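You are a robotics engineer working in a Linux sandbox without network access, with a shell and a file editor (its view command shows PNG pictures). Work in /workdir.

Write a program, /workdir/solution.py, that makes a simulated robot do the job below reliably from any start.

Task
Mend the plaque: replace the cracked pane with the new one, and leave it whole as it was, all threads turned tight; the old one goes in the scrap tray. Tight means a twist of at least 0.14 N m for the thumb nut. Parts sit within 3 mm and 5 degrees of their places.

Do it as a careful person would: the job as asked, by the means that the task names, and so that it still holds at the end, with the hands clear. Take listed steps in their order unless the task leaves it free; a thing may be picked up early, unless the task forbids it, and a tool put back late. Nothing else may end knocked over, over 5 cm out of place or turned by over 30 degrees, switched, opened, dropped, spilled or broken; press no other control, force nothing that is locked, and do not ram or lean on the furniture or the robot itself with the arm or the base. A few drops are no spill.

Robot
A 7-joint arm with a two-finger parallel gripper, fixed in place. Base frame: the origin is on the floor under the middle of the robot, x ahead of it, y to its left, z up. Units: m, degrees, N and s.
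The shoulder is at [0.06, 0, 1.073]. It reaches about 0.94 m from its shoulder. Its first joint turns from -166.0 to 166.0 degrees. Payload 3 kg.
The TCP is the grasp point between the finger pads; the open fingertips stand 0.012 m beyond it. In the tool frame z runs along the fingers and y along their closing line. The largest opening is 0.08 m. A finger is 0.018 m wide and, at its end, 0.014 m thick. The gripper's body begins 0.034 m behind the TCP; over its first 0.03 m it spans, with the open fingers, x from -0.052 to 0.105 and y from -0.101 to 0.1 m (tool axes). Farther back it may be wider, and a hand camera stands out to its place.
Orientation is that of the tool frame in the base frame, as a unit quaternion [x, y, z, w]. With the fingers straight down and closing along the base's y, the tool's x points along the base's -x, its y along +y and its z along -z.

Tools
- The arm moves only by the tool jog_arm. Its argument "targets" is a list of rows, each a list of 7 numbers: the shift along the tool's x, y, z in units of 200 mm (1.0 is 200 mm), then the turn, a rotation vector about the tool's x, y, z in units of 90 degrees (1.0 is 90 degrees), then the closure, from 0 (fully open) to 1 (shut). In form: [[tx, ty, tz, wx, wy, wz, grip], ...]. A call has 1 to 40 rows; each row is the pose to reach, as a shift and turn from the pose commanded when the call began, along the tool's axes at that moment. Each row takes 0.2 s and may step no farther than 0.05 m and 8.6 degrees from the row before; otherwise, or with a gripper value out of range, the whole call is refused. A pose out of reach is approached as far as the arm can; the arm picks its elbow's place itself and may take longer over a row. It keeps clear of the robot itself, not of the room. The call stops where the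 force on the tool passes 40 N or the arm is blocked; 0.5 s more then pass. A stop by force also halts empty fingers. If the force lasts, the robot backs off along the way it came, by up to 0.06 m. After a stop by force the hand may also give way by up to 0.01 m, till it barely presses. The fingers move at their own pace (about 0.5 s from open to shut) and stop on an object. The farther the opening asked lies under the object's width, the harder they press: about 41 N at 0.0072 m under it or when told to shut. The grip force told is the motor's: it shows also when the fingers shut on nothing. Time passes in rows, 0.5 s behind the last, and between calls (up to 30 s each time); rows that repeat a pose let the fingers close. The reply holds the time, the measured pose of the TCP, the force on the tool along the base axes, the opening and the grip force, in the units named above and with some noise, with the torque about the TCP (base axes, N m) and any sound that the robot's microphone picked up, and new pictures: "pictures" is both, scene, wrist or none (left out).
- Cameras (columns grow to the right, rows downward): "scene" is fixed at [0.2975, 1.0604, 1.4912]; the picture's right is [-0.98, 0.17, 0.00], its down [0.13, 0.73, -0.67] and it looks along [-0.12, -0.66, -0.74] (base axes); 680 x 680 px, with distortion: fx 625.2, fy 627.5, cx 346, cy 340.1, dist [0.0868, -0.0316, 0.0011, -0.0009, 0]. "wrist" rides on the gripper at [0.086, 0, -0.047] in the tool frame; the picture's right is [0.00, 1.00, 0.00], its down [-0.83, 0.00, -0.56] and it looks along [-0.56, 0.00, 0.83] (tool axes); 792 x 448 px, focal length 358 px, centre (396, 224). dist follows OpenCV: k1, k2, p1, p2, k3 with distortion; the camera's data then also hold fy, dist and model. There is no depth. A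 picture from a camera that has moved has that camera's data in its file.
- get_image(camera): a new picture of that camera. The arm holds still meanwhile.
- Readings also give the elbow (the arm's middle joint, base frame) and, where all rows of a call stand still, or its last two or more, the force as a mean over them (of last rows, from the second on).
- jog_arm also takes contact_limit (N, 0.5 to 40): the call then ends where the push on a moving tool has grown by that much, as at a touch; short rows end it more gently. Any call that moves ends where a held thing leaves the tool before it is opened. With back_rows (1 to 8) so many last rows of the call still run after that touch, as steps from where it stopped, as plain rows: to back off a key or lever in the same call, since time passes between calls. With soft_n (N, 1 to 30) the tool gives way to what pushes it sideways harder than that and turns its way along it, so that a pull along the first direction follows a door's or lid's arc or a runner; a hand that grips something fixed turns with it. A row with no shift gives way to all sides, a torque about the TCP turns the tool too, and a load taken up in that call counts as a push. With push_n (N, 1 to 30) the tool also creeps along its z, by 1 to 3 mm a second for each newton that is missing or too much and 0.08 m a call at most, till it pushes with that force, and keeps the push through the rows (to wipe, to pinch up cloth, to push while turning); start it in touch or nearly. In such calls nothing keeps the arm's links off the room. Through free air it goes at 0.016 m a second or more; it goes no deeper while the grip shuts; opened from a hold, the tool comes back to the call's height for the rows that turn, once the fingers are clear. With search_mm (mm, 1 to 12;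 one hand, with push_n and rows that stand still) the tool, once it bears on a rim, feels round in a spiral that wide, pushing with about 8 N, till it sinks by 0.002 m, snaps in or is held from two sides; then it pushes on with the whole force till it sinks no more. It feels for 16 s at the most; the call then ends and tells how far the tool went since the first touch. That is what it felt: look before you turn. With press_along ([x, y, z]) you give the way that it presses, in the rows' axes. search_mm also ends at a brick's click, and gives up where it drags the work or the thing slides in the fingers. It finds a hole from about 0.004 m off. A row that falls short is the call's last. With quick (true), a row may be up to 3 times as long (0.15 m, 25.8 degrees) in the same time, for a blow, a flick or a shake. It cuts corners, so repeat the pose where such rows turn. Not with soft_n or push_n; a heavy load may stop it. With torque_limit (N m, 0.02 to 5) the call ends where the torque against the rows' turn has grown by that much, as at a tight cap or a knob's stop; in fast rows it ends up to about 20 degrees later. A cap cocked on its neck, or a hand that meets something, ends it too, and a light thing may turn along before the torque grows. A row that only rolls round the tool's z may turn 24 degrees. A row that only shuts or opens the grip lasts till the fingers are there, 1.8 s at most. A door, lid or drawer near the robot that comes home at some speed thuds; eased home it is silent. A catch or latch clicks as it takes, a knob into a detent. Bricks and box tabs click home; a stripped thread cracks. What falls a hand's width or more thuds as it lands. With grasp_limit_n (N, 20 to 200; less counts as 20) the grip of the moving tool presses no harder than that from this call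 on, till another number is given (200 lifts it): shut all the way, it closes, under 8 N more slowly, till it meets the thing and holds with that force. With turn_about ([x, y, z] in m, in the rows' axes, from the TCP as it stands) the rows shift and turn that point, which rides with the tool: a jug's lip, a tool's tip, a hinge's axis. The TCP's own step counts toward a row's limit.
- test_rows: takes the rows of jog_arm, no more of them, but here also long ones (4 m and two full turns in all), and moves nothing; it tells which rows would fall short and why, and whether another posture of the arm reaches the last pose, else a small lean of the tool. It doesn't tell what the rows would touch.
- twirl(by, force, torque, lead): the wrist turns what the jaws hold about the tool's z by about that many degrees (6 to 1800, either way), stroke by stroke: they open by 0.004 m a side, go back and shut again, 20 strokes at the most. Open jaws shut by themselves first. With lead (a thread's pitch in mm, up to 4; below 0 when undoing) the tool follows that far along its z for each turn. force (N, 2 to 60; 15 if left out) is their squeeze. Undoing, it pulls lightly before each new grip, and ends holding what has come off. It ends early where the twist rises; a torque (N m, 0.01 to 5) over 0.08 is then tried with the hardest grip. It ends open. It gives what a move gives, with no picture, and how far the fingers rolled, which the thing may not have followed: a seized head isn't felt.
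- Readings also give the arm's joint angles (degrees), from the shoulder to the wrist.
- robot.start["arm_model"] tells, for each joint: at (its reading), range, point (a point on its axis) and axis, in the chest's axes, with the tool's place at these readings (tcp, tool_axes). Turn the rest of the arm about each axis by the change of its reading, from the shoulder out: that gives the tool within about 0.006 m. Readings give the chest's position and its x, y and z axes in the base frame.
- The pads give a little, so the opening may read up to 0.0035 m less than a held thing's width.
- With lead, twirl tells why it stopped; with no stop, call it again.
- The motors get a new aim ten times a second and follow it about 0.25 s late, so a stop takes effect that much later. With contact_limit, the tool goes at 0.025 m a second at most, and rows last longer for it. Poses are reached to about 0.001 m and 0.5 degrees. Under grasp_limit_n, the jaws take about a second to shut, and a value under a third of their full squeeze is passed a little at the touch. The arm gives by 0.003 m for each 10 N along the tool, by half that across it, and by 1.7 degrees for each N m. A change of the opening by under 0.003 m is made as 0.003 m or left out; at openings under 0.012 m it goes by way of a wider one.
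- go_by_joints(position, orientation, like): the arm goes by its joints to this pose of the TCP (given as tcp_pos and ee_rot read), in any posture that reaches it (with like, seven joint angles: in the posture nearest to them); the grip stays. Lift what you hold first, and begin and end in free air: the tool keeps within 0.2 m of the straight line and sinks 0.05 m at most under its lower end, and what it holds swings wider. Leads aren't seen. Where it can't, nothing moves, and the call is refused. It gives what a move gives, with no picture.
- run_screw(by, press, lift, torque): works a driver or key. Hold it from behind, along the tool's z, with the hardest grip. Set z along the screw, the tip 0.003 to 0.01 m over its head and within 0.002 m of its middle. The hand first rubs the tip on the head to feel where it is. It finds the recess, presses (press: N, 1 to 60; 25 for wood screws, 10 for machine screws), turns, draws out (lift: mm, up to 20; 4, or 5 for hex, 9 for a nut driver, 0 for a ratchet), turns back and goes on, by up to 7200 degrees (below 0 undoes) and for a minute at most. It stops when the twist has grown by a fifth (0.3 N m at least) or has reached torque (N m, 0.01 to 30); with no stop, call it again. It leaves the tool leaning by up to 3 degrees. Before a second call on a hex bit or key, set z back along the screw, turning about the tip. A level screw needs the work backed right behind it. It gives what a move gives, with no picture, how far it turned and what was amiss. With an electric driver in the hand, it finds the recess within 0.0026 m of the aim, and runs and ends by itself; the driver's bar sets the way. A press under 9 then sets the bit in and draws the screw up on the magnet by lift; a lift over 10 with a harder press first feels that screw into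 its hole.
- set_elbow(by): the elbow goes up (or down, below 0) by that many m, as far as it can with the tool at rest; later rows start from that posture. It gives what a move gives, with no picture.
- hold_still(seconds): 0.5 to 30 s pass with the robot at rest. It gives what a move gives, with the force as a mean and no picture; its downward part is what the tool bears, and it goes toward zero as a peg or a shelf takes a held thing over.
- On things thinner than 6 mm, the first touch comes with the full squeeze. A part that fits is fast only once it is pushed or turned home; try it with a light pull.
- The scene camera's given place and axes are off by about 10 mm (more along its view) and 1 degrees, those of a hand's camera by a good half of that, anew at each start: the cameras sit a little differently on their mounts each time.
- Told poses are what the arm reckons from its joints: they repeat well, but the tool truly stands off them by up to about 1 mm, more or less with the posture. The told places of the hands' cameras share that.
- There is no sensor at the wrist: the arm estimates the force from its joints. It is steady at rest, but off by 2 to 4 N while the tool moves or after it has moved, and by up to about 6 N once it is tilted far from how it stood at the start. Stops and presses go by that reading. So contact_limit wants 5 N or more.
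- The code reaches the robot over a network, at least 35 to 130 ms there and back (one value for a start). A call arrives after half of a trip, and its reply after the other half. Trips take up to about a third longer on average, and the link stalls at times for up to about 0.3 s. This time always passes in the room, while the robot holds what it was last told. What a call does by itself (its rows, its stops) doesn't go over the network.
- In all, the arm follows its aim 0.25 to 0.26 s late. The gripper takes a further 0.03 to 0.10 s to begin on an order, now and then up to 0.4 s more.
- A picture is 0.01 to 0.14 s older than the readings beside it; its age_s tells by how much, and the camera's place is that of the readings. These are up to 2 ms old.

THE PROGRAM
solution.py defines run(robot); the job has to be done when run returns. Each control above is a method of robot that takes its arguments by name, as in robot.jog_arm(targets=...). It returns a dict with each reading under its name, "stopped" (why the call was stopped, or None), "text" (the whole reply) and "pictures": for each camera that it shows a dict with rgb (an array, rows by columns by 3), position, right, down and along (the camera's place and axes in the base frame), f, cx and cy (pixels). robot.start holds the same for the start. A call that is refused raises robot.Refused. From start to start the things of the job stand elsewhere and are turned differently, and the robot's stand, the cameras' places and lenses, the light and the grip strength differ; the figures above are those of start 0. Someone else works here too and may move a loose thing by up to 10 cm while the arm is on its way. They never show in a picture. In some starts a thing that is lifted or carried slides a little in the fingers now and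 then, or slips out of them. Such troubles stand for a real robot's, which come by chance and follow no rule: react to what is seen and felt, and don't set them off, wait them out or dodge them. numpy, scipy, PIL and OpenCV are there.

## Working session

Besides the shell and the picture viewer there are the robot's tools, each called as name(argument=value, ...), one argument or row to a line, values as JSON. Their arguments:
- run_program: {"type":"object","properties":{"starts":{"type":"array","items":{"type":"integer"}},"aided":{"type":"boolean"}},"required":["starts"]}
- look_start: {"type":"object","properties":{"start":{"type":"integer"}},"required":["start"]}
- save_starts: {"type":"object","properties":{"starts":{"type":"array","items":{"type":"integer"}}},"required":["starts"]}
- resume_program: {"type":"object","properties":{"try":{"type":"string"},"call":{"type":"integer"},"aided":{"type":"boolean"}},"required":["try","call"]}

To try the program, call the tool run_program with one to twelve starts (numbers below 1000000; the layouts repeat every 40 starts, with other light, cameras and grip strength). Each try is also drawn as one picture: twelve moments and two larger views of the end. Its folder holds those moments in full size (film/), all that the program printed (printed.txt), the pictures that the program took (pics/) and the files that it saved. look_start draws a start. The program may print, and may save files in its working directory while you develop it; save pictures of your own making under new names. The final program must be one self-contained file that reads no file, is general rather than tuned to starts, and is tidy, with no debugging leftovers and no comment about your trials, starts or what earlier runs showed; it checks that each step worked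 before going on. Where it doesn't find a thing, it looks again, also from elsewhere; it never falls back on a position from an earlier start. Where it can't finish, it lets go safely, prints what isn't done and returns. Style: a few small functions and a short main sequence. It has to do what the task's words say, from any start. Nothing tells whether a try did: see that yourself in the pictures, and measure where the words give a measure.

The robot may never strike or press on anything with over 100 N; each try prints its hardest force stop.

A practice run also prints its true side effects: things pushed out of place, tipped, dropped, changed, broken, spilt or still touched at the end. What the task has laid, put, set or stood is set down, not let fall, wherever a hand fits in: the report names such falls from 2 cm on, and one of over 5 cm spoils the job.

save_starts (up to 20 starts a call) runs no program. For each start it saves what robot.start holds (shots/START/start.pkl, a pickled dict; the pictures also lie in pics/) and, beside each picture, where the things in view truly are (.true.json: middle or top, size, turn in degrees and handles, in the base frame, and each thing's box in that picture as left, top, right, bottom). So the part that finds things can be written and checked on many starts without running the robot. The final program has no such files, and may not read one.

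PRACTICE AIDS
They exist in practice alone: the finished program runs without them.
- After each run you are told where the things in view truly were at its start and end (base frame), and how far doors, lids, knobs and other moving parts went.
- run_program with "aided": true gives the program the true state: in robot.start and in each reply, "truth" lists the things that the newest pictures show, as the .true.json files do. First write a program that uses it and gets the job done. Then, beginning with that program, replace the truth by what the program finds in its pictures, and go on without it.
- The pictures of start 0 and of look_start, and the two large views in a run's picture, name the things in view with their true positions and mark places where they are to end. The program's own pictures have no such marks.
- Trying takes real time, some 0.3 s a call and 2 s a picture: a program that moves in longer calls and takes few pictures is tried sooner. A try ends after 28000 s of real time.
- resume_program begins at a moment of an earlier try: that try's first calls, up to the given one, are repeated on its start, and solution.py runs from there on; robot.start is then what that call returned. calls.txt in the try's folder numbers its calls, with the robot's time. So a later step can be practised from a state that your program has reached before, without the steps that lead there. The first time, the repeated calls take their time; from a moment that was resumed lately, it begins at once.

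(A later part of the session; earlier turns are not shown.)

run_program(
  starts=[5032,5033,5034,5035,5036,5037,5038,5039,5054,5057,5064,5094],
)

```text
start 5032: the program ran to its end; ended at 987 s after 312 calls; force stops 0; side effects: none; picture: runs/099_start5032/film.png
truly, at the start (base frame, m): new pane middle [0.262, 0.672, 0.752], turned -45.0 degrees; thumb nut middle [0.32, 0.515, 0.765], turned -45.0 degrees; thumb nut middle [0.387, 0.447, 0.765], turned -45.0 degrees; thumb nut middle [0.452, 0.579, 0.765], turned -45.0 degrees; cracked pane middle [0.403, 0.53, 0.756], turned -45.0 degrees; scrap top [0.573, 0.361, 0.724], turned -45.0 degrees; arched plaque middle [0.403, 0.53, 0.742], turned -45.0 degrees
truly, at the end (base frame, m): new pane middle [0.405, 0.53, 0.756], turned -46.0 degrees; thumb nut middle [0.32, 0.516, 0.765], turned -53.0 degrees; thumb nut middle [0.387, 0.447, 0.765], turned -15.0 degrees; thumb nut middle [0.453, 0.579, 0.765], turned -5.0 degrees; cracked pane middle [0.588, 0.377, 0.726], turned -45.0 degrees; scrap top [0.576, 0.365, 0.724], turned -45.0 degrees; arched plaque middle [0.404, 0.53, 0.742], turned -46.0 degrees; scrap tray middle [0.576, 0.365, 0.733], turned -45.0 degrees; large picture frame middle [0.711, 0.64, 0.727], turned 138.0 degrees; grey frame glass middle [0.711, 0.64, 0.727], turned 138.0 degrees; spotted backing board middle [0.711, 0.64, 0.724], turned 138.0 degrees; silver pickup picture middle [0.489, 0.876, 0.72], its own corners [[0.328, 0.869, 0.72], [0.454, 0.719, 0.72], [0.649, 0.883, 0.72], [0.524, 1.033, 0.72]], 100% lying open; purple brochure page middle [0.511, 0.882, 0.72], its own corners [[0.472, 0.71, 0.72], [0.686, 0.906, 0.72], [0.551, 1.053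, 0.72], [0.337, 0.858, 0.721]], 100% lying open; black pickup picture middle [0.523, 0.886, 0.721], its own corners [[0.492, 0.707, 0.72], [0.702, 0.917, 0.72], [0.553, 1.065, 0.72], [0.343, 0.855, 0.721]], 100% lying open
fit_nut: a nut is no longer where it was seen
The plaque is mended.

start 5033: the program ran to its end; ended at 927 s after 285 calls; force stops 0; side effects: none; picture: runs/099_start5033/film.png
truly, at the start (base frame, m): new pane middle [0.297, 0.778, 0.752], turned -45.0 degrees; thumb nut middle [0.355, 0.621, 0.765], turned -45.0 degrees; thumb nut middle [0.423, 0.553, 0.765], turned -45.0 degrees; thumb nut middle [0.487, 0.685, 0.765], turned -45.0 degrees; cracked pane middle [0.438, 0.636, 0.756], turned -45.0 degrees; scrap top [0.608, 0.467, 0.724], turned -45.0 degrees; arched plaque middle [0.438, 0.637, 0.742], turned -45.0 degrees; scrap tray middle [0.608, 0.467, 0.733], turned -45.0 degrees
truly, at the end (base frame, m): new pane middle [0.439, 0.637, 0.756], turned -46.0 degrees; thumb nut middle [0.355, 0.622, 0.765], turned -46.0 degrees; thumb nut middle [0.422, 0.553, 0.765], turned -21.0 degrees; thumb nut middle [0.488, 0.685, 0.765], turned -25.0 degrees; cracked pane middle [0.625, 0.482, 0.726], turned -45.0 degrees; scrap top [0.612, 0.471, 0.724], turned -45.0 degrees; arched plaque middle [0.439, 0.636, 0.742], turned -46.0 degrees; scrap tray middle [0.612, 0.471, 0.733], turned -45.0 degrees; large picture frame middle [0.746, 0.746, 0.727], turned 138.0 degrees; grey frame glass middle [0.746, 0.746, 0.727], turned 138.0 degrees; spotted backing board middle [0.746, 0.746, 0.724], turned 138.0 degrees; silver pickup picture middle [0.524, 0.982, 0.72], its own corners [[0.363, 0.975, 0.72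], [0.489, 0.826, 0.72], [0.684, 0.99, 0.72], [0.559, 1.139, 0.72]], 100% lying open; purple brochure page middle [0.546, 0.988, 0.72], its own corners [[0.507, 0.816, 0.72], [0.721, 1.012, 0.72], [0.585, 1.16, 0.72], [0.372, 0.964, 0.721]], 100% lying open; black pickup picture middle [0.558, 0.992, 0.721], its own corners [[0.527, 0.813, 0.72], [0.737, 1.023, 0.72], [0.588, 1.172, 0.72], [0.378, 0.961, 0.721]], 100% lying open
The plaque is mended.

start 5034: the program ran to its end; ended at 922 s after 284 calls; force stops 0; side effects: none; picture: runs/099_start5034/film.png
truly, at the start (base frame, m): new pane middle [0.226, 0.778, 0.752], turned -45.0 degrees; thumb nut middle [0.284, 0.621, 0.765], turned -45.0 degrees; thumb nut middle [0.352, 0.553, 0.765], turned -45.0 degrees; thumb nut middle [0.416, 0.685, 0.765], turned -45.0 degrees; cracked pane middle [0.368, 0.636, 0.756], turned -45.0 degrees; scrap top [0.537, 0.467, 0.724], turned -45.0 degrees
truly, at the end (base frame, m): new pane middle [0.369, 0.636, 0.756], turned -46.0 degrees; thumb nut middle [0.285, 0.622, 0.765], turned -49.0 degrees; thumb nut middle [0.352, 0.553, 0.765], turned -24.0 degrees; thumb nut middle [0.418, 0.685, 0.765], turned -31.0 degrees; cracked pane middle [0.554, 0.484, 0.726], turned -45.0 degrees; scrap top [0.542, 0.471, 0.724], turned -45.0 degrees; arched plaque middle [0.368, 0.637, 0.742], turned -46.0 degrees; scrap tray middle [0.542, 0.471, 0.733], turned -45.0 degrees; large picture frame middle [0.675, 0.746, 0.727], turned 138.0 degrees; grey frame glass middle [0.675, 0.746, 0.727], turned 138.0 degrees; spotted backing board middle [0.675, 0.746, 0.724], turned 138.0 degrees; silver pickup picture middle [0.453, 0.982, 0.72], its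 own corners [[0.293, 0.975, 0.72], [0.418, 0.826, 0.72], [0.614, 0.989, 0.72], [0.488, 1.139, 0.72]], 100% lying open; purple brochure page middle [0.476, 0.988, 0.72], its own corners [[0.437, 0.816, 0.72], [0.65, 1.012, 0.72], [0.515, 1.16, 0.72], [0.301, 0.964, 0.721]], 100% lying open; black pickup picture middle [0.487, 0.992, 0.721], its own corners [[0.456, 0.813, 0.72], [0.666, 1.023, 0.72], [0.518, 1.171, 0.72], [0.308, 0.961, 0.721]], 100% lying open
The plaque is mended.

start 5035: the program ran to its end; ended at 1011 s after 315 calls; force stops 0; side effects: none; picture: runs/099_start5035/film.png
truly, at the start (base frame, m): new pane middle [0.332, 0.742, 0.752], turned -45.0 degrees; thumb nut middle [0.39, 0.585, 0.765], turned -45.0 degrees; thumb nut middle [0.458, 0.518, 0.765], turned -45.0 degrees; thumb nut middle [0.523, 0.65, 0.765], turned -45.0 degrees; cracked pane middle [0.474, 0.601, 0.756], turned -45.0 degrees; scrap top [0.643, 0.431, 0.724], turned -45.0 degrees; arched plaque middle [0.474, 0.601, 0.742], turned -45.0 degrees
truly, at the end (base frame, m): new pane middle [0.474, 0.6, 0.756], turned -46.0 degrees; thumb nut middle [0.39, 0.586, 0.765], turned -51.0 degrees; thumb nut middle [0.458, 0.517, 0.765], turned -24.0 degrees; thumb nut middle [0.523, 0.649, 0.765], turned 62.0 degrees; cracked pane middle [0.659, 0.447, 0.726], turned -45.0 degrees; scrap top [0.647, 0.435, 0.724], turned -45.0 degrees; arched plaque middle [0.474, 0.601, 0.742], turned -45.0 degrees; scrap tray middle [0.647, 0.435, 0.733], turned -45.0 degrees; large picture frame middle [0.781, 0.711, 0.727], turned 138.0 degrees; grey frame glass middle [0.781, 0.711, 0.727], turned 138.0 degrees; spotted backing board middle [0.781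, 0.711, 0.724], turned 138.0 degrees; silver pickup picture middle [0.559, 0.947, 0.72], its own corners [[0.399, 0.94, 0.72], [0.524, 0.79, 0.72], [0.72, 0.954, 0.72], [0.594, 1.103, 0.72]], 100% lying open; purple brochure page middle [0.582, 0.952, 0.72], its own corners [[0.543, 0.781, 0.72], [0.756, 0.977, 0.72], [0.621, 1.124, 0.72], [0.407, 0.928, 0.721]], 100% lying open; black pickup picture middle [0.593, 0.957, 0.721], its own corners [[0.562, 0.777, 0.72], [0.773, 0.987, 0.72], [0.624, 1.136, 0.72], [0.414, 0.926, 0.721]], 100% lying open
remove_nut: stopped in row 5: the held thing left the tool; the commanded pose is now the measured one
The plaque is mended.

start 5036: the program ran to its end; ended at 924 s after 284 calls; force stops 0; side effects: none; picture: runs/099_start5036/film.png
truly, at the start (base frame, m): new pane middle [0.297, 0.778, 0.752], turned -45.0 degrees; thumb nut middle [0.355, 0.621, 0.765], turned -45.0 degrees; thumb nut middle [0.423, 0.553, 0.765], turned -45.0 degrees; thumb nut middle [0.487, 0.685, 0.765], turned -45.0 degrees; cracked pane middle [0.438, 0.636, 0.756], turned -45.0 degrees; scrap top [0.608, 0.467, 0.724], turned -45.0 degrees
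truly, at the end (base frame, m): new pane middle [0.44, 0.636, 0.756], turned -46.0 degrees; thumb nut middle [0.355, 0.622, 0.765], turned -48.0 degrees; thumb nut middle [0.422, 0.553, 0.765], turned -22.0 degrees; thumb nut middle [0.488, 0.684, 0.765], turned -26.0 degrees; cracked pane middle [0.625, 0.483, 0.726], turned -46.0 degrees; scrap top [0.612, 0.471, 0.724], turned -45.0 degrees; arched plaque middle [0.439, 0.636, 0.742], turned -46.0 degrees; scrap tray middle [0.612, 0.471, 0.733], turned -45.0 degrees; large picture frame middle [0.746, 0.746, 0.727], turned 138.0 degrees; grey frame glass middle [0.746, 0.746, 0.727], turned 138.0 degrees; spotted backing board middle [0.746, 0.746, 0.724], turned 138.0 degrees; silver pickup picture middle [0.524, 0.982, 0.72], its own corners [[0.364, 0.975, 0.72], [0.489, 0.826, 0.72], [0.684, 0.989, 0.72], [0.559, 1.139, 0.72]], 100% lying open; purple brochure page middle [0.547, 0.988, 0.72], its own corners [[0.507, 0.816, 0.72], [0.721, 1.012, 0.72], [0.586, 1.16, 0.72], [0.372, 0.964, 0.721]], 100% lying open; black pickup picture middle [0.558, 0.992, 0.721], its own corners [[0.527, 0.813, 0.72], [0.737, 1.023, 0.72], [0.589, 1.171, 0.72], [0.379, 0.961, 0.721]], 100% lying open
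The plaque is mended.

start 5037: the program ran to its end; ended at 944 s after 296 calls; force stops 0; side effects: none; picture: runs/099_start5037/film.png
truly, at the start (base frame, m): new pane middle [0.226, 0.778, 0.752], turned -45.0 degrees; thumb nut middle [0.284, 0.621, 0.765], turned -45.0 degrees; thumb nut middle [0.352, 0.553, 0.765], turned -45.0 degrees; thumb nut middle [0.416, 0.685, 0.765], turned -45.0 degrees; cracked pane middle [0.368, 0.636, 0.756], turned -45.0 degrees; scrap top [0.537, 0.467, 0.724], turned -45.0 degrees; arched plaque middle [0.368, 0.636, 0.742], turned -45.0 degrees; scrap tray middle [0.537, 0.467, 0.733], turned -45.0 degrees
truly, at the end (base frame, m): new pane middle [0.369, 0.636, 0.756], turned -46.0 degrees; thumb nut middle [0.285, 0.622, 0.765], turned -48.0 degrees; thumb nut middle [0.352, 0.553, 0.765], turned -22.0 degrees; thumb nut middle [0.418, 0.685, 0.765], turned -22.0 degrees; cracked pane middle [0.553, 0.481, 0.726], turned -45.0 degrees; scrap top [0.541, 0.47, 0.724], turned -45.0 degrees; arched plaque middle [0.368, 0.637, 0.742], turned -46.0 degrees; scrap tray middle [0.541, 0.47, 0.733], turned -45.0 degrees; large picture frame middle [0.675, 0.746, 0.727], turned 138.0 degrees; grey frame glass middle [0.675, 0.746, 0.727], turned 138.0 degrees; spotted backing board middle [0.675, 0.746, 0.724], turned 138.0 degrees; silver pickup picture middle [0.453, 0.982, 0.72], its own corners [[0.293, 0.975, 0.72], [0.418, 0.826, 0.72], [0.614, 0.989, 0.72], [0.488, 1.139, 0.72]], 100% lying open; purple brochure page middle [0.476, 0.988, 0.72], its own corners [[0.437, 0.816, 0.72], [0.65, 1.012, 0.72], [0.515, 1.16, 0.72], [0.301, 0.964, 0.721]], 100% lying open; black pickup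 picture middle [0.487, 0.992, 0.721], its own corners [[0.456, 0.813, 0.72], [0.666, 1.023, 0.72], [0.518, 1.171, 0.72], [0.308, 0.961, 0.721]], 100% lying open
The plaque is mended.

start 5038: the program ran to its end; ended at 965 s after 297 calls; force stops 0; side effects: none; picture: runs/099_start5038/film.png
truly, at the start (base frame, m): new pane middle [0.332, 0.742, 0.752], turned -45.0 degrees; thumb nut middle [0.39, 0.585, 0.765], turned -45.0 degrees; thumb nut middle [0.458, 0.518, 0.765], turned -45.0 degrees; thumb nut middle [0.523, 0.65, 0.765], turned -45.0 degrees; cracked pane middle [0.474, 0.601, 0.756], turned -45.0 degrees; scrap top [0.643, 0.431, 0.724], turned -45.0 degrees; arched plaque middle [0.474, 0.601, 0.742], turned -45.0 degrees; scrap tray middle [0.643, 0.431, 0.733], turned -45.0 degrees
truly, at the end (base frame, m): new pane middle [0.475, 0.601, 0.756], turned -46.0 degrees; thumb nut middle [0.391, 0.587, 0.765], turned -54.0 degrees; thumb nut middle [0.458, 0.518, 0.765], turned -13.0 degrees; thumb nut middle [0.524, 0.649, 0.765], turned -25.0 degrees; cracked pane middle [0.66, 0.447, 0.726], turned -45.0 degrees; scrap top [0.647, 0.436, 0.724], turned -45.0 degrees; arched plaque middle [0.474, 0.601, 0.742], turned -46.0 degrees; scrap tray middle [0.647, 0.436, 0.733], turned -45.0 degrees; large picture frame middle [0.781, 0.711, 0.727], turned 138.0 degrees; grey frame glass middle [0.781, 0.711, 0.727], turned 138.0 degrees; spotted backing board middle [0.781, 0.711, 0.724], turned 138.0 degrees; silver pickup picture middle [0.559, 0.947, 0.72], its own corners [[0.399, 0.94, 0.72], [0.524, 0.79, 0.72], [0.72, 0.954, 0.72], [0.594, 1.103, 0.72]], 100% lying open; purple brochure page middle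 [0.582, 0.952, 0.72], its own corners [[0.543, 0.781, 0.72], [0.756, 0.977, 0.72], [0.621, 1.124, 0.72], [0.407, 0.928, 0.721]], 100% lying open; black pickup picture middle [0.593, 0.957, 0.721], its own corners [[0.562, 0.777, 0.72], [0.773, 0.987, 0.72], [0.624, 1.136, 0.72], [0.414, 0.926, 0.721]], 100% lying open
The plaque is mended.

start 5039: the program ran to its end; ended at 907 s after 284 calls; force stops 0; side effects: none; picture: runs/099_start5039/film.png
truly, at the start (base frame, m): new pane middle [0.332, 0.742, 0.752], turned -45.0 degrees; thumb nut middle [0.39, 0.585, 0.765], turned -45.0 degrees; thumb nut middle [0.458, 0.518, 0.765], turned -45.0 degrees; thumb nut middle [0.523, 0.65, 0.765], turned -45.0 degrees; cracked pane middle [0.474, 0.601, 0.756], turned -45.0 degrees; scrap top [0.643, 0.431, 0.724], turned -45.0 degrees; arched plaque middle [0.474, 0.601, 0.742], turned -45.0 degrees
truly, at the end (base frame, m): new pane middle [0.474, 0.601, 0.756], turned -45.0 degrees; thumb nut middle [0.39, 0.585, 0.765], turned -49.0 degrees; thumb nut middle [0.458, 0.517, 0.765], turned -22.0 degrees; thumb nut middle [0.523, 0.649, 0.765], turned -21.0 degrees; cracked pane middle [0.657, 0.447, 0.726], turned -45.0 degrees; scrap top [0.646, 0.434, 0.724], turned -45.0 degrees; arched plaque middle [0.474, 0.601, 0.742], turned -45.0 degrees; scrap tray middle [0.646, 0.434, 0.733], turned -45.0 degrees; large picture frame middle [0.781, 0.711, 0.727], turned 138.0 degrees; grey frame glass middle [0.781, 0.711, 0.727], turned 138.0 degrees; spotted backing board middle [0.781, 0.711, 0.724], turned 138.0 degrees; silver pickup picture middle [0.559, 0.947, 0.72], its own corners [[0.399, 0.94, 0.72], [0.524, 0.79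, 0.72], [0.72, 0.954, 0.72], [0.594, 1.103, 0.72]], 100% lying open; purple brochure page middle [0.582, 0.952, 0.72], its own corners [[0.543, 0.781, 0.72], [0.756, 0.977, 0.72], [0.621, 1.124, 0.72], [0.407, 0.928, 0.721]], 100% lying open; black pickup picture middle [0.593, 0.957, 0.721], its own corners [[0.562, 0.777, 0.72], [0.773, 0.987, 0.72], [0.624, 1.136, 0.72], [0.414, 0.926, 0.721]], 100% lying open
The plaque is mended.

start 5054: the program ran to its end; ended at 982 s after 312 calls; force stops 0; side effects: none; picture: runs/099_start5054/film.png
truly, at the start (base frame, m): new pane middle [0.297, 0.778, 0.752], turned -45.0 degrees; thumb nut middle [0.355, 0.621, 0.765], turned -45.0 degrees; thumb nut middle [0.423, 0.553, 0.765], turned -45.0 degrees; thumb nut middle [0.487, 0.685, 0.765], turned -45.0 degrees; cracked pane middle [0.438, 0.636, 0.756], turned -45.0 degrees; scrap top [0.608, 0.467, 0.724], turned -45.0 degrees
truly, at the end (base frame, m): new pane middle [0.439, 0.636, 0.756], turned -45.0 degrees; thumb nut middle [0.355, 0.62, 0.765], turned -52.0 degrees; thumb nut middle [0.422, 0.552, 0.765], turned 5.0 degrees; thumb nut middle [0.487, 0.684, 0.765], turned -20.0 degrees; cracked pane middle [0.624, 0.484, 0.726], turned -45.0 degrees; scrap top [0.612, 0.471, 0.724], turned -45.0 degrees; arched plaque middle [0.438, 0.636, 0.742], turned -45.0 degrees; scrap tray middle [0.612, 0.471, 0.733], turned -45.0 degrees; large picture frame middle [0.746, 0.746, 0.727], turned 138.0 degrees; grey frame glass middle [0.746, 0.746, 0.727], turned 138.0 degrees; spotted backing board middle [0.746, 0.746, 0.724], turned 138.0 degrees; silver pickup picture middle [0.524, 0.982, 0.72], its own corners [[0.363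, 0.975, 0.72], [0.489, 0.826, 0.72], [0.684, 0.99, 0.72], [0.559, 1.139, 0.72]], 100% lying open; purple brochure page middle [0.546, 0.988, 0.72], its own corners [[0.507, 0.816, 0.72], [0.721, 1.012, 0.72], [0.585, 1.16, 0.72], [0.372, 0.964, 0.721]], 100% lying open; black pickup picture middle [0.558, 0.992, 0.721], its own corners [[0.527, 0.813, 0.72], [0.737, 1.023, 0.72], [0.588, 1.172, 0.72], [0.378, 0.961, 0.721]], 100% lying open
fit_nut: a nut is no longer where it was seen
The plaque is mended.

start 5057: the program ran to its end; ended at 955 s after 312 calls; force stops 0; side effects: none; picture: runs/099_start5057/film.png
truly, at the start (base frame, m): new pane middle [0.367, 0.707, 0.752], turned -45.0 degrees; thumb nut middle [0.425, 0.55, 0.765], turned -45.0 degrees; thumb nut middle [0.493, 0.482, 0.765], turned -45.0 degrees; thumb nut middle [0.558, 0.615, 0.765], turned -45.0 degrees; cracked pane middle [0.509, 0.566, 0.756], turned -45.0 degrees; scrap top [0.679, 0.396, 0.724], turned -45.0 degrees; brass hanger middle [0.846, 0.161, 0.735], turned -45.0 degrees; wall bumper middle [0.863, 0.212, 0.735], turned -45.0 degrees
truly, at the end (base frame, m): new pane middle [0.51, 0.566, 0.756], turned -46.0 degrees; thumb nut middle [0.425, 0.551, 0.765], turned -59.0 degrees; thumb nut middle [0.493, 0.483, 0.765], turned -12.0 degrees; thumb nut middle [0.558, 0.614, 0.765], turned -24.0 degrees; cracked pane middle [0.697, 0.411, 0.726], turned -45.0 degrees; scrap top [0.683, 0.401, 0.724], turned -45.0 degrees; arched plaque middle [0.509, 0.566, 0.742], turned -45.0 degrees; scrap tray middle [0.683, 0.401, 0.733], turned -45.0 degrees; large picture frame middle [0.816, 0.676, 0.727], turned 138.0 degrees; grey frame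 glass middle [0.816, 0.676, 0.727], turned 138.0 degrees; spotted backing board middle [0.816, 0.676, 0.724], turned 138.0 degrees; silver pickup picture middle [0.594, 0.912, 0.72], its own corners [[0.434, 0.904, 0.72], [0.559, 0.755, 0.72], [0.755, 0.919, 0.72], [0.629, 1.068, 0.72]], 100% lying open; purple brochure page middle [0.617, 0.917, 0.72], its own corners [[0.578, 0.746, 0.72], [0.791, 0.942, 0.72], [0.656, 1.089, 0.72], [0.442, 0.893, 0.721]], 100% lying open; black pickup picture middle [0.628, 0.922, 0.721], its own corners [[0.598, 0.742, 0.72], [0.807, 0.952, 0.72], [0.659, 1.101, 0.72], [0.449, 0.891, 0.721]], 100% lying open
fit_nut: a nut is no longer where it was seen
The plaque is mended.

start 5064: the program ran to its end; ended at 930 s after 298 calls; force stops 0; side effects: none; picture: runs/099_start5064/film.png
truly, at the start (base frame, m): new pane middle [0.297, 0.778, 0.752], turned -45.0 degrees; thumb nut middle [0.355, 0.621, 0.765], turned -45.0 degrees; thumb nut middle [0.423, 0.553, 0.765], turned -45.0 degrees; thumb nut middle [0.487, 0.685, 0.765], turned -45.0 degrees; cracked pane middle [0.438, 0.636, 0.756], turned -45.0 degrees; scrap top [0.608, 0.467, 0.724], turned -45.0 degrees
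truly, at the end (base frame, m): new pane middle [0.44, 0.637, 0.756], turned -46.0 degrees; thumb nut middle [0.355, 0.622, 0.765], turned -52.0 degrees; thumb nut middle [0.423, 0.553, 0.765], turned -23.0 degrees; thumb nut middle [0.488, 0.685, 0.765], turned -16.0 degrees; cracked pane middle [0.626, 0.484, 0.726], turned -45.0 degrees; scrap top [0.613, 0.472, 0.724], turned -45.0 degrees; arched plaque middle [0.439, 0.637, 0.742], turned -46.0 degrees; scrap tray middle [0.613, 0.472, 0.733], turned -45.0 degrees; large picture frame middle [0.746, 0.746, 0.727], turned 138.0 degrees; grey frame glass middle [0.746, 0.746, 0.727], turned 138.0 degrees; spotted backing board middle [0.746, 0.746, 0.724], turned 138.0 degrees; silver pickup picture middle [0.524, 0.982, 0.72], its own corners [[0.364, 0.975, 0.72], [0.489, 0.826, 0.72], [0.684, 0.989, 0.72], [0.559, 1.139, 0.72]], 100% lying open; purple brochure page middle [0.547, 0.988, 0.72], its own corners [[0.507, 0.816, 0.72], [0.721, 1.012, 0.72], [0.586, 1.16, 0.72], [0.372, 0.964, 0.721]], 100% lying open; black pickup picture middle [0.558, 0.992, 0.721], its own corners [[0.527, 0.813, 0.72], [0.737, 1.023, 0.72], [0.589, 1.171, 0.72], [0.379, 0.961, 0.721]], 100% lying open
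fit_new_pane: a pose is out of reach
The plaque is mended.

start 5094: the program ran to its end; ended at 898 s after 284 calls; force stops 0; side effects: none; picture: runs/099_start5094/film.png
truly, at the start (base frame, m): new pane middle [0.297, 0.778, 0.752], turned -45.0 degrees; thumb nut middle [0.355, 0.621, 0.765], turned -45.0 degrees; thumb nut middle [0.423, 0.553, 0.765], turned -45.0 degrees; thumb nut middle [0.487, 0.685, 0.765], turned -45.0 degrees; cracked pane middle [0.438, 0.636, 0.756], turned -45.0 degrees; scrap top [0.608, 0.467, 0.724], turned -45.0 degrees; arched plaque middle [0.438, 0.637, 0.742], turned -45.0 degrees
truly, at the end (base frame, m): new pane middle [0.439, 0.636, 0.756], turned -45.0 degrees; thumb nut middle [0.355, 0.622, 0.765], turned -51.0 degrees; thumb nut middle [0.422, 0.553, 0.765], turned -20.0 degrees; thumb nut middle [0.487, 0.685, 0.765], turned -24.0 degrees; cracked pane middle [0.624, 0.483, 0.726], turned -45.0 degrees; scrap top [0.612, 0.471, 0.724], turned -45.0 degrees; arched plaque middle [0.438, 0.636, 0.742], turned -45.0 degrees; scrap tray middle [0.612, 0.471, 0.733], turned -45.0 degrees; large picture frame middle [0.746, 0.746, 0.727], turned 138.0 degrees; grey frame glass middle [0.746, 0.746, 0.727], turned 138.0 degrees; spotted backing board middle [0.746, 0.746, 0.724], turned 138.0 degrees; silver pickup picture middle [0.524, 0.982, 0.72], its own corners [[0.363, 0.975, 0.72], [0.489, 0.826, 0.72], [0.684, 0.99, 0.72], [0.559, 1.139, 0.72]], 100% lying open; purple brochure page middle [0.546, 0.988, 0.72], its own corners [[0.507, 0.816, 0.72], [0.721, 1.012, 0.72], [0.585, 1.16, 0.72], [0.372, 0.964, 0.721]], 100% lying open; black pickup picture middle [0.558,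 0.992, 0.721], its own corners [[0.527, 0.813, 0.72], [0.737, 1.023, 0.72], [0.588, 1.172, 0.72], [0.378, 0.961, 0.721]], 100% lying open
The plaque is mended.
```

View /workdir/runs/099_start5064/film.png

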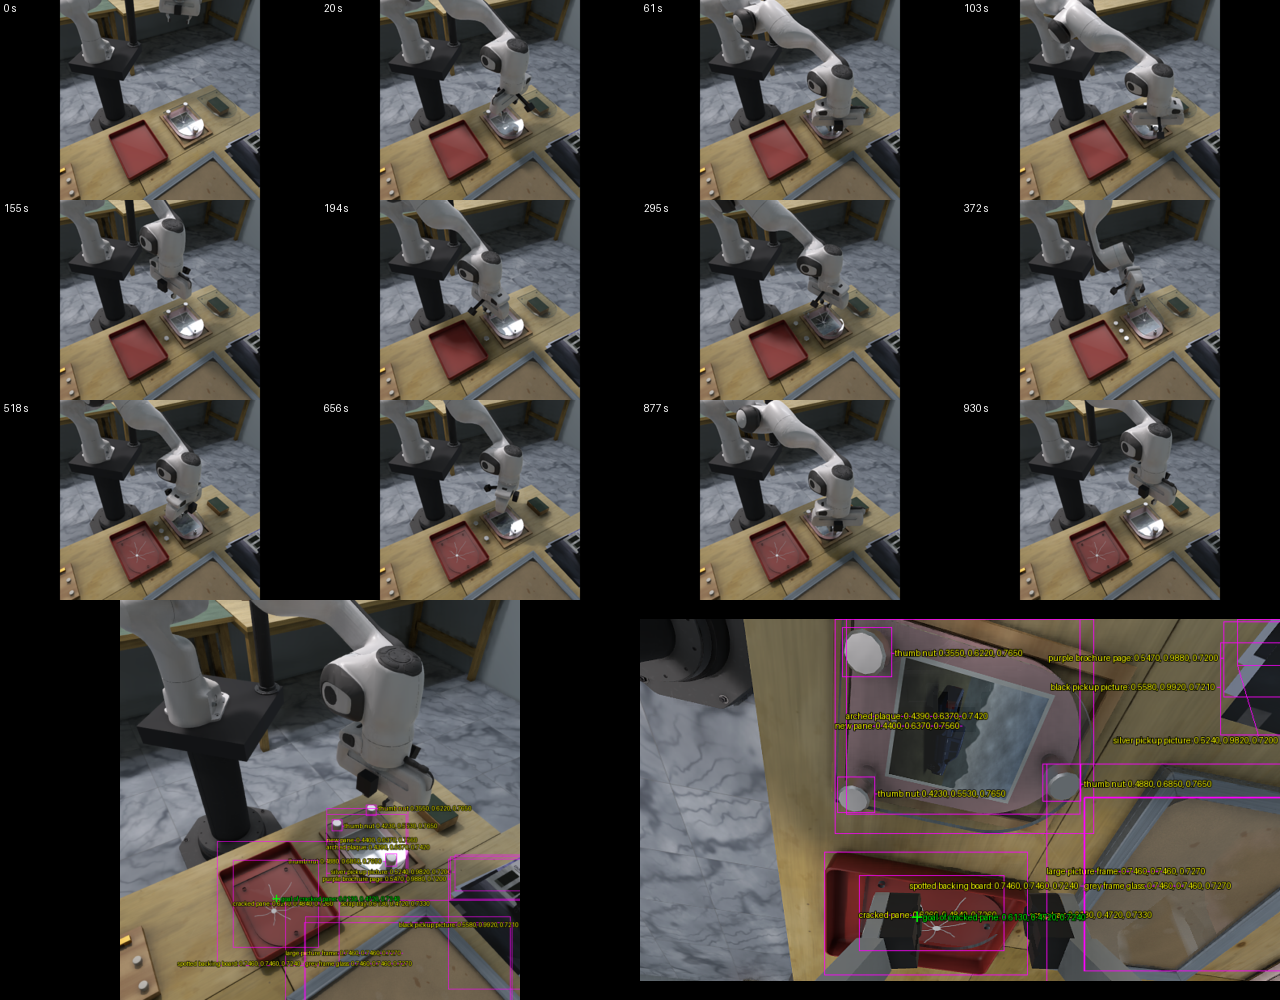

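```bash
cd /workdir && cmp solution.py runs/099_start5064/solution.py && echo "final file is the one that ran"; grep -n "print(\|^import\|^from" solution.py; sed -n 112,160p runs/099_start5064/calls.txt | awk '{printf "%s:%s:%s ", $1, $2, substr($4,1,3)}'
```

```text
final file is the one that ran
6:from collections import namedtuple
7:from contextlib import suppress
8:from functools import cached_property
9:from itertools import product
10:from types import SimpleNamespace
12:import cv2
13:import numpy as np
14:from numpy.lib.stride_tricks import sliding_window_view
15:from scipy.ndimage import gaussian_filter
16:from scipy.optimize import least_squares
17:from scipy.spatial.transform import Rotation
1072:            print(f"{step.__name__}: {trouble}")
1085:    print("Not done: " + ", ".join(step[0] for step in steps) if steps else "The plaque is mended.")
112:381.1:get 113:383.3:jog 114:384.6:jog 115:386.0:jog 116:390.6:jog 117:392.3:jog 118:394.4:jog 119:396.5:go_ 120:396.5:get 121:401.5:go_ 122:401.5:get 123:403.2:go_ 124:403.3:get 125:408.2:go_ 126:408.3:get 127:411.1:go_ 128:411.2:get 129:416.9:go_ 130:416.9:get 131:417.7:go_ 132:417.8:get 133:422.7:go_ 134:422.8:get 135:427.2:go_ 136:427.3:get 137:432.2:go_ 138:432.3:get 139:433.7:go_ 140:433.7:get 141:438.7:go_ 142:438.7:get 143:442.6:go_ 144:443.8:jog 145:445.1:jog 146:448.6:jog 147:450.0:jog 148:450.7:jog 149:453.3:jog 150:454.6:jog 151:457.4:go_ 152:457.4:get 153:462.4:go_ 154:462.4:get 155:467.0:go_ 156:467.9:jog 157:469.5:jog 158:471.0:jog 159:472.0:jog 160:473.1:jog 
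```

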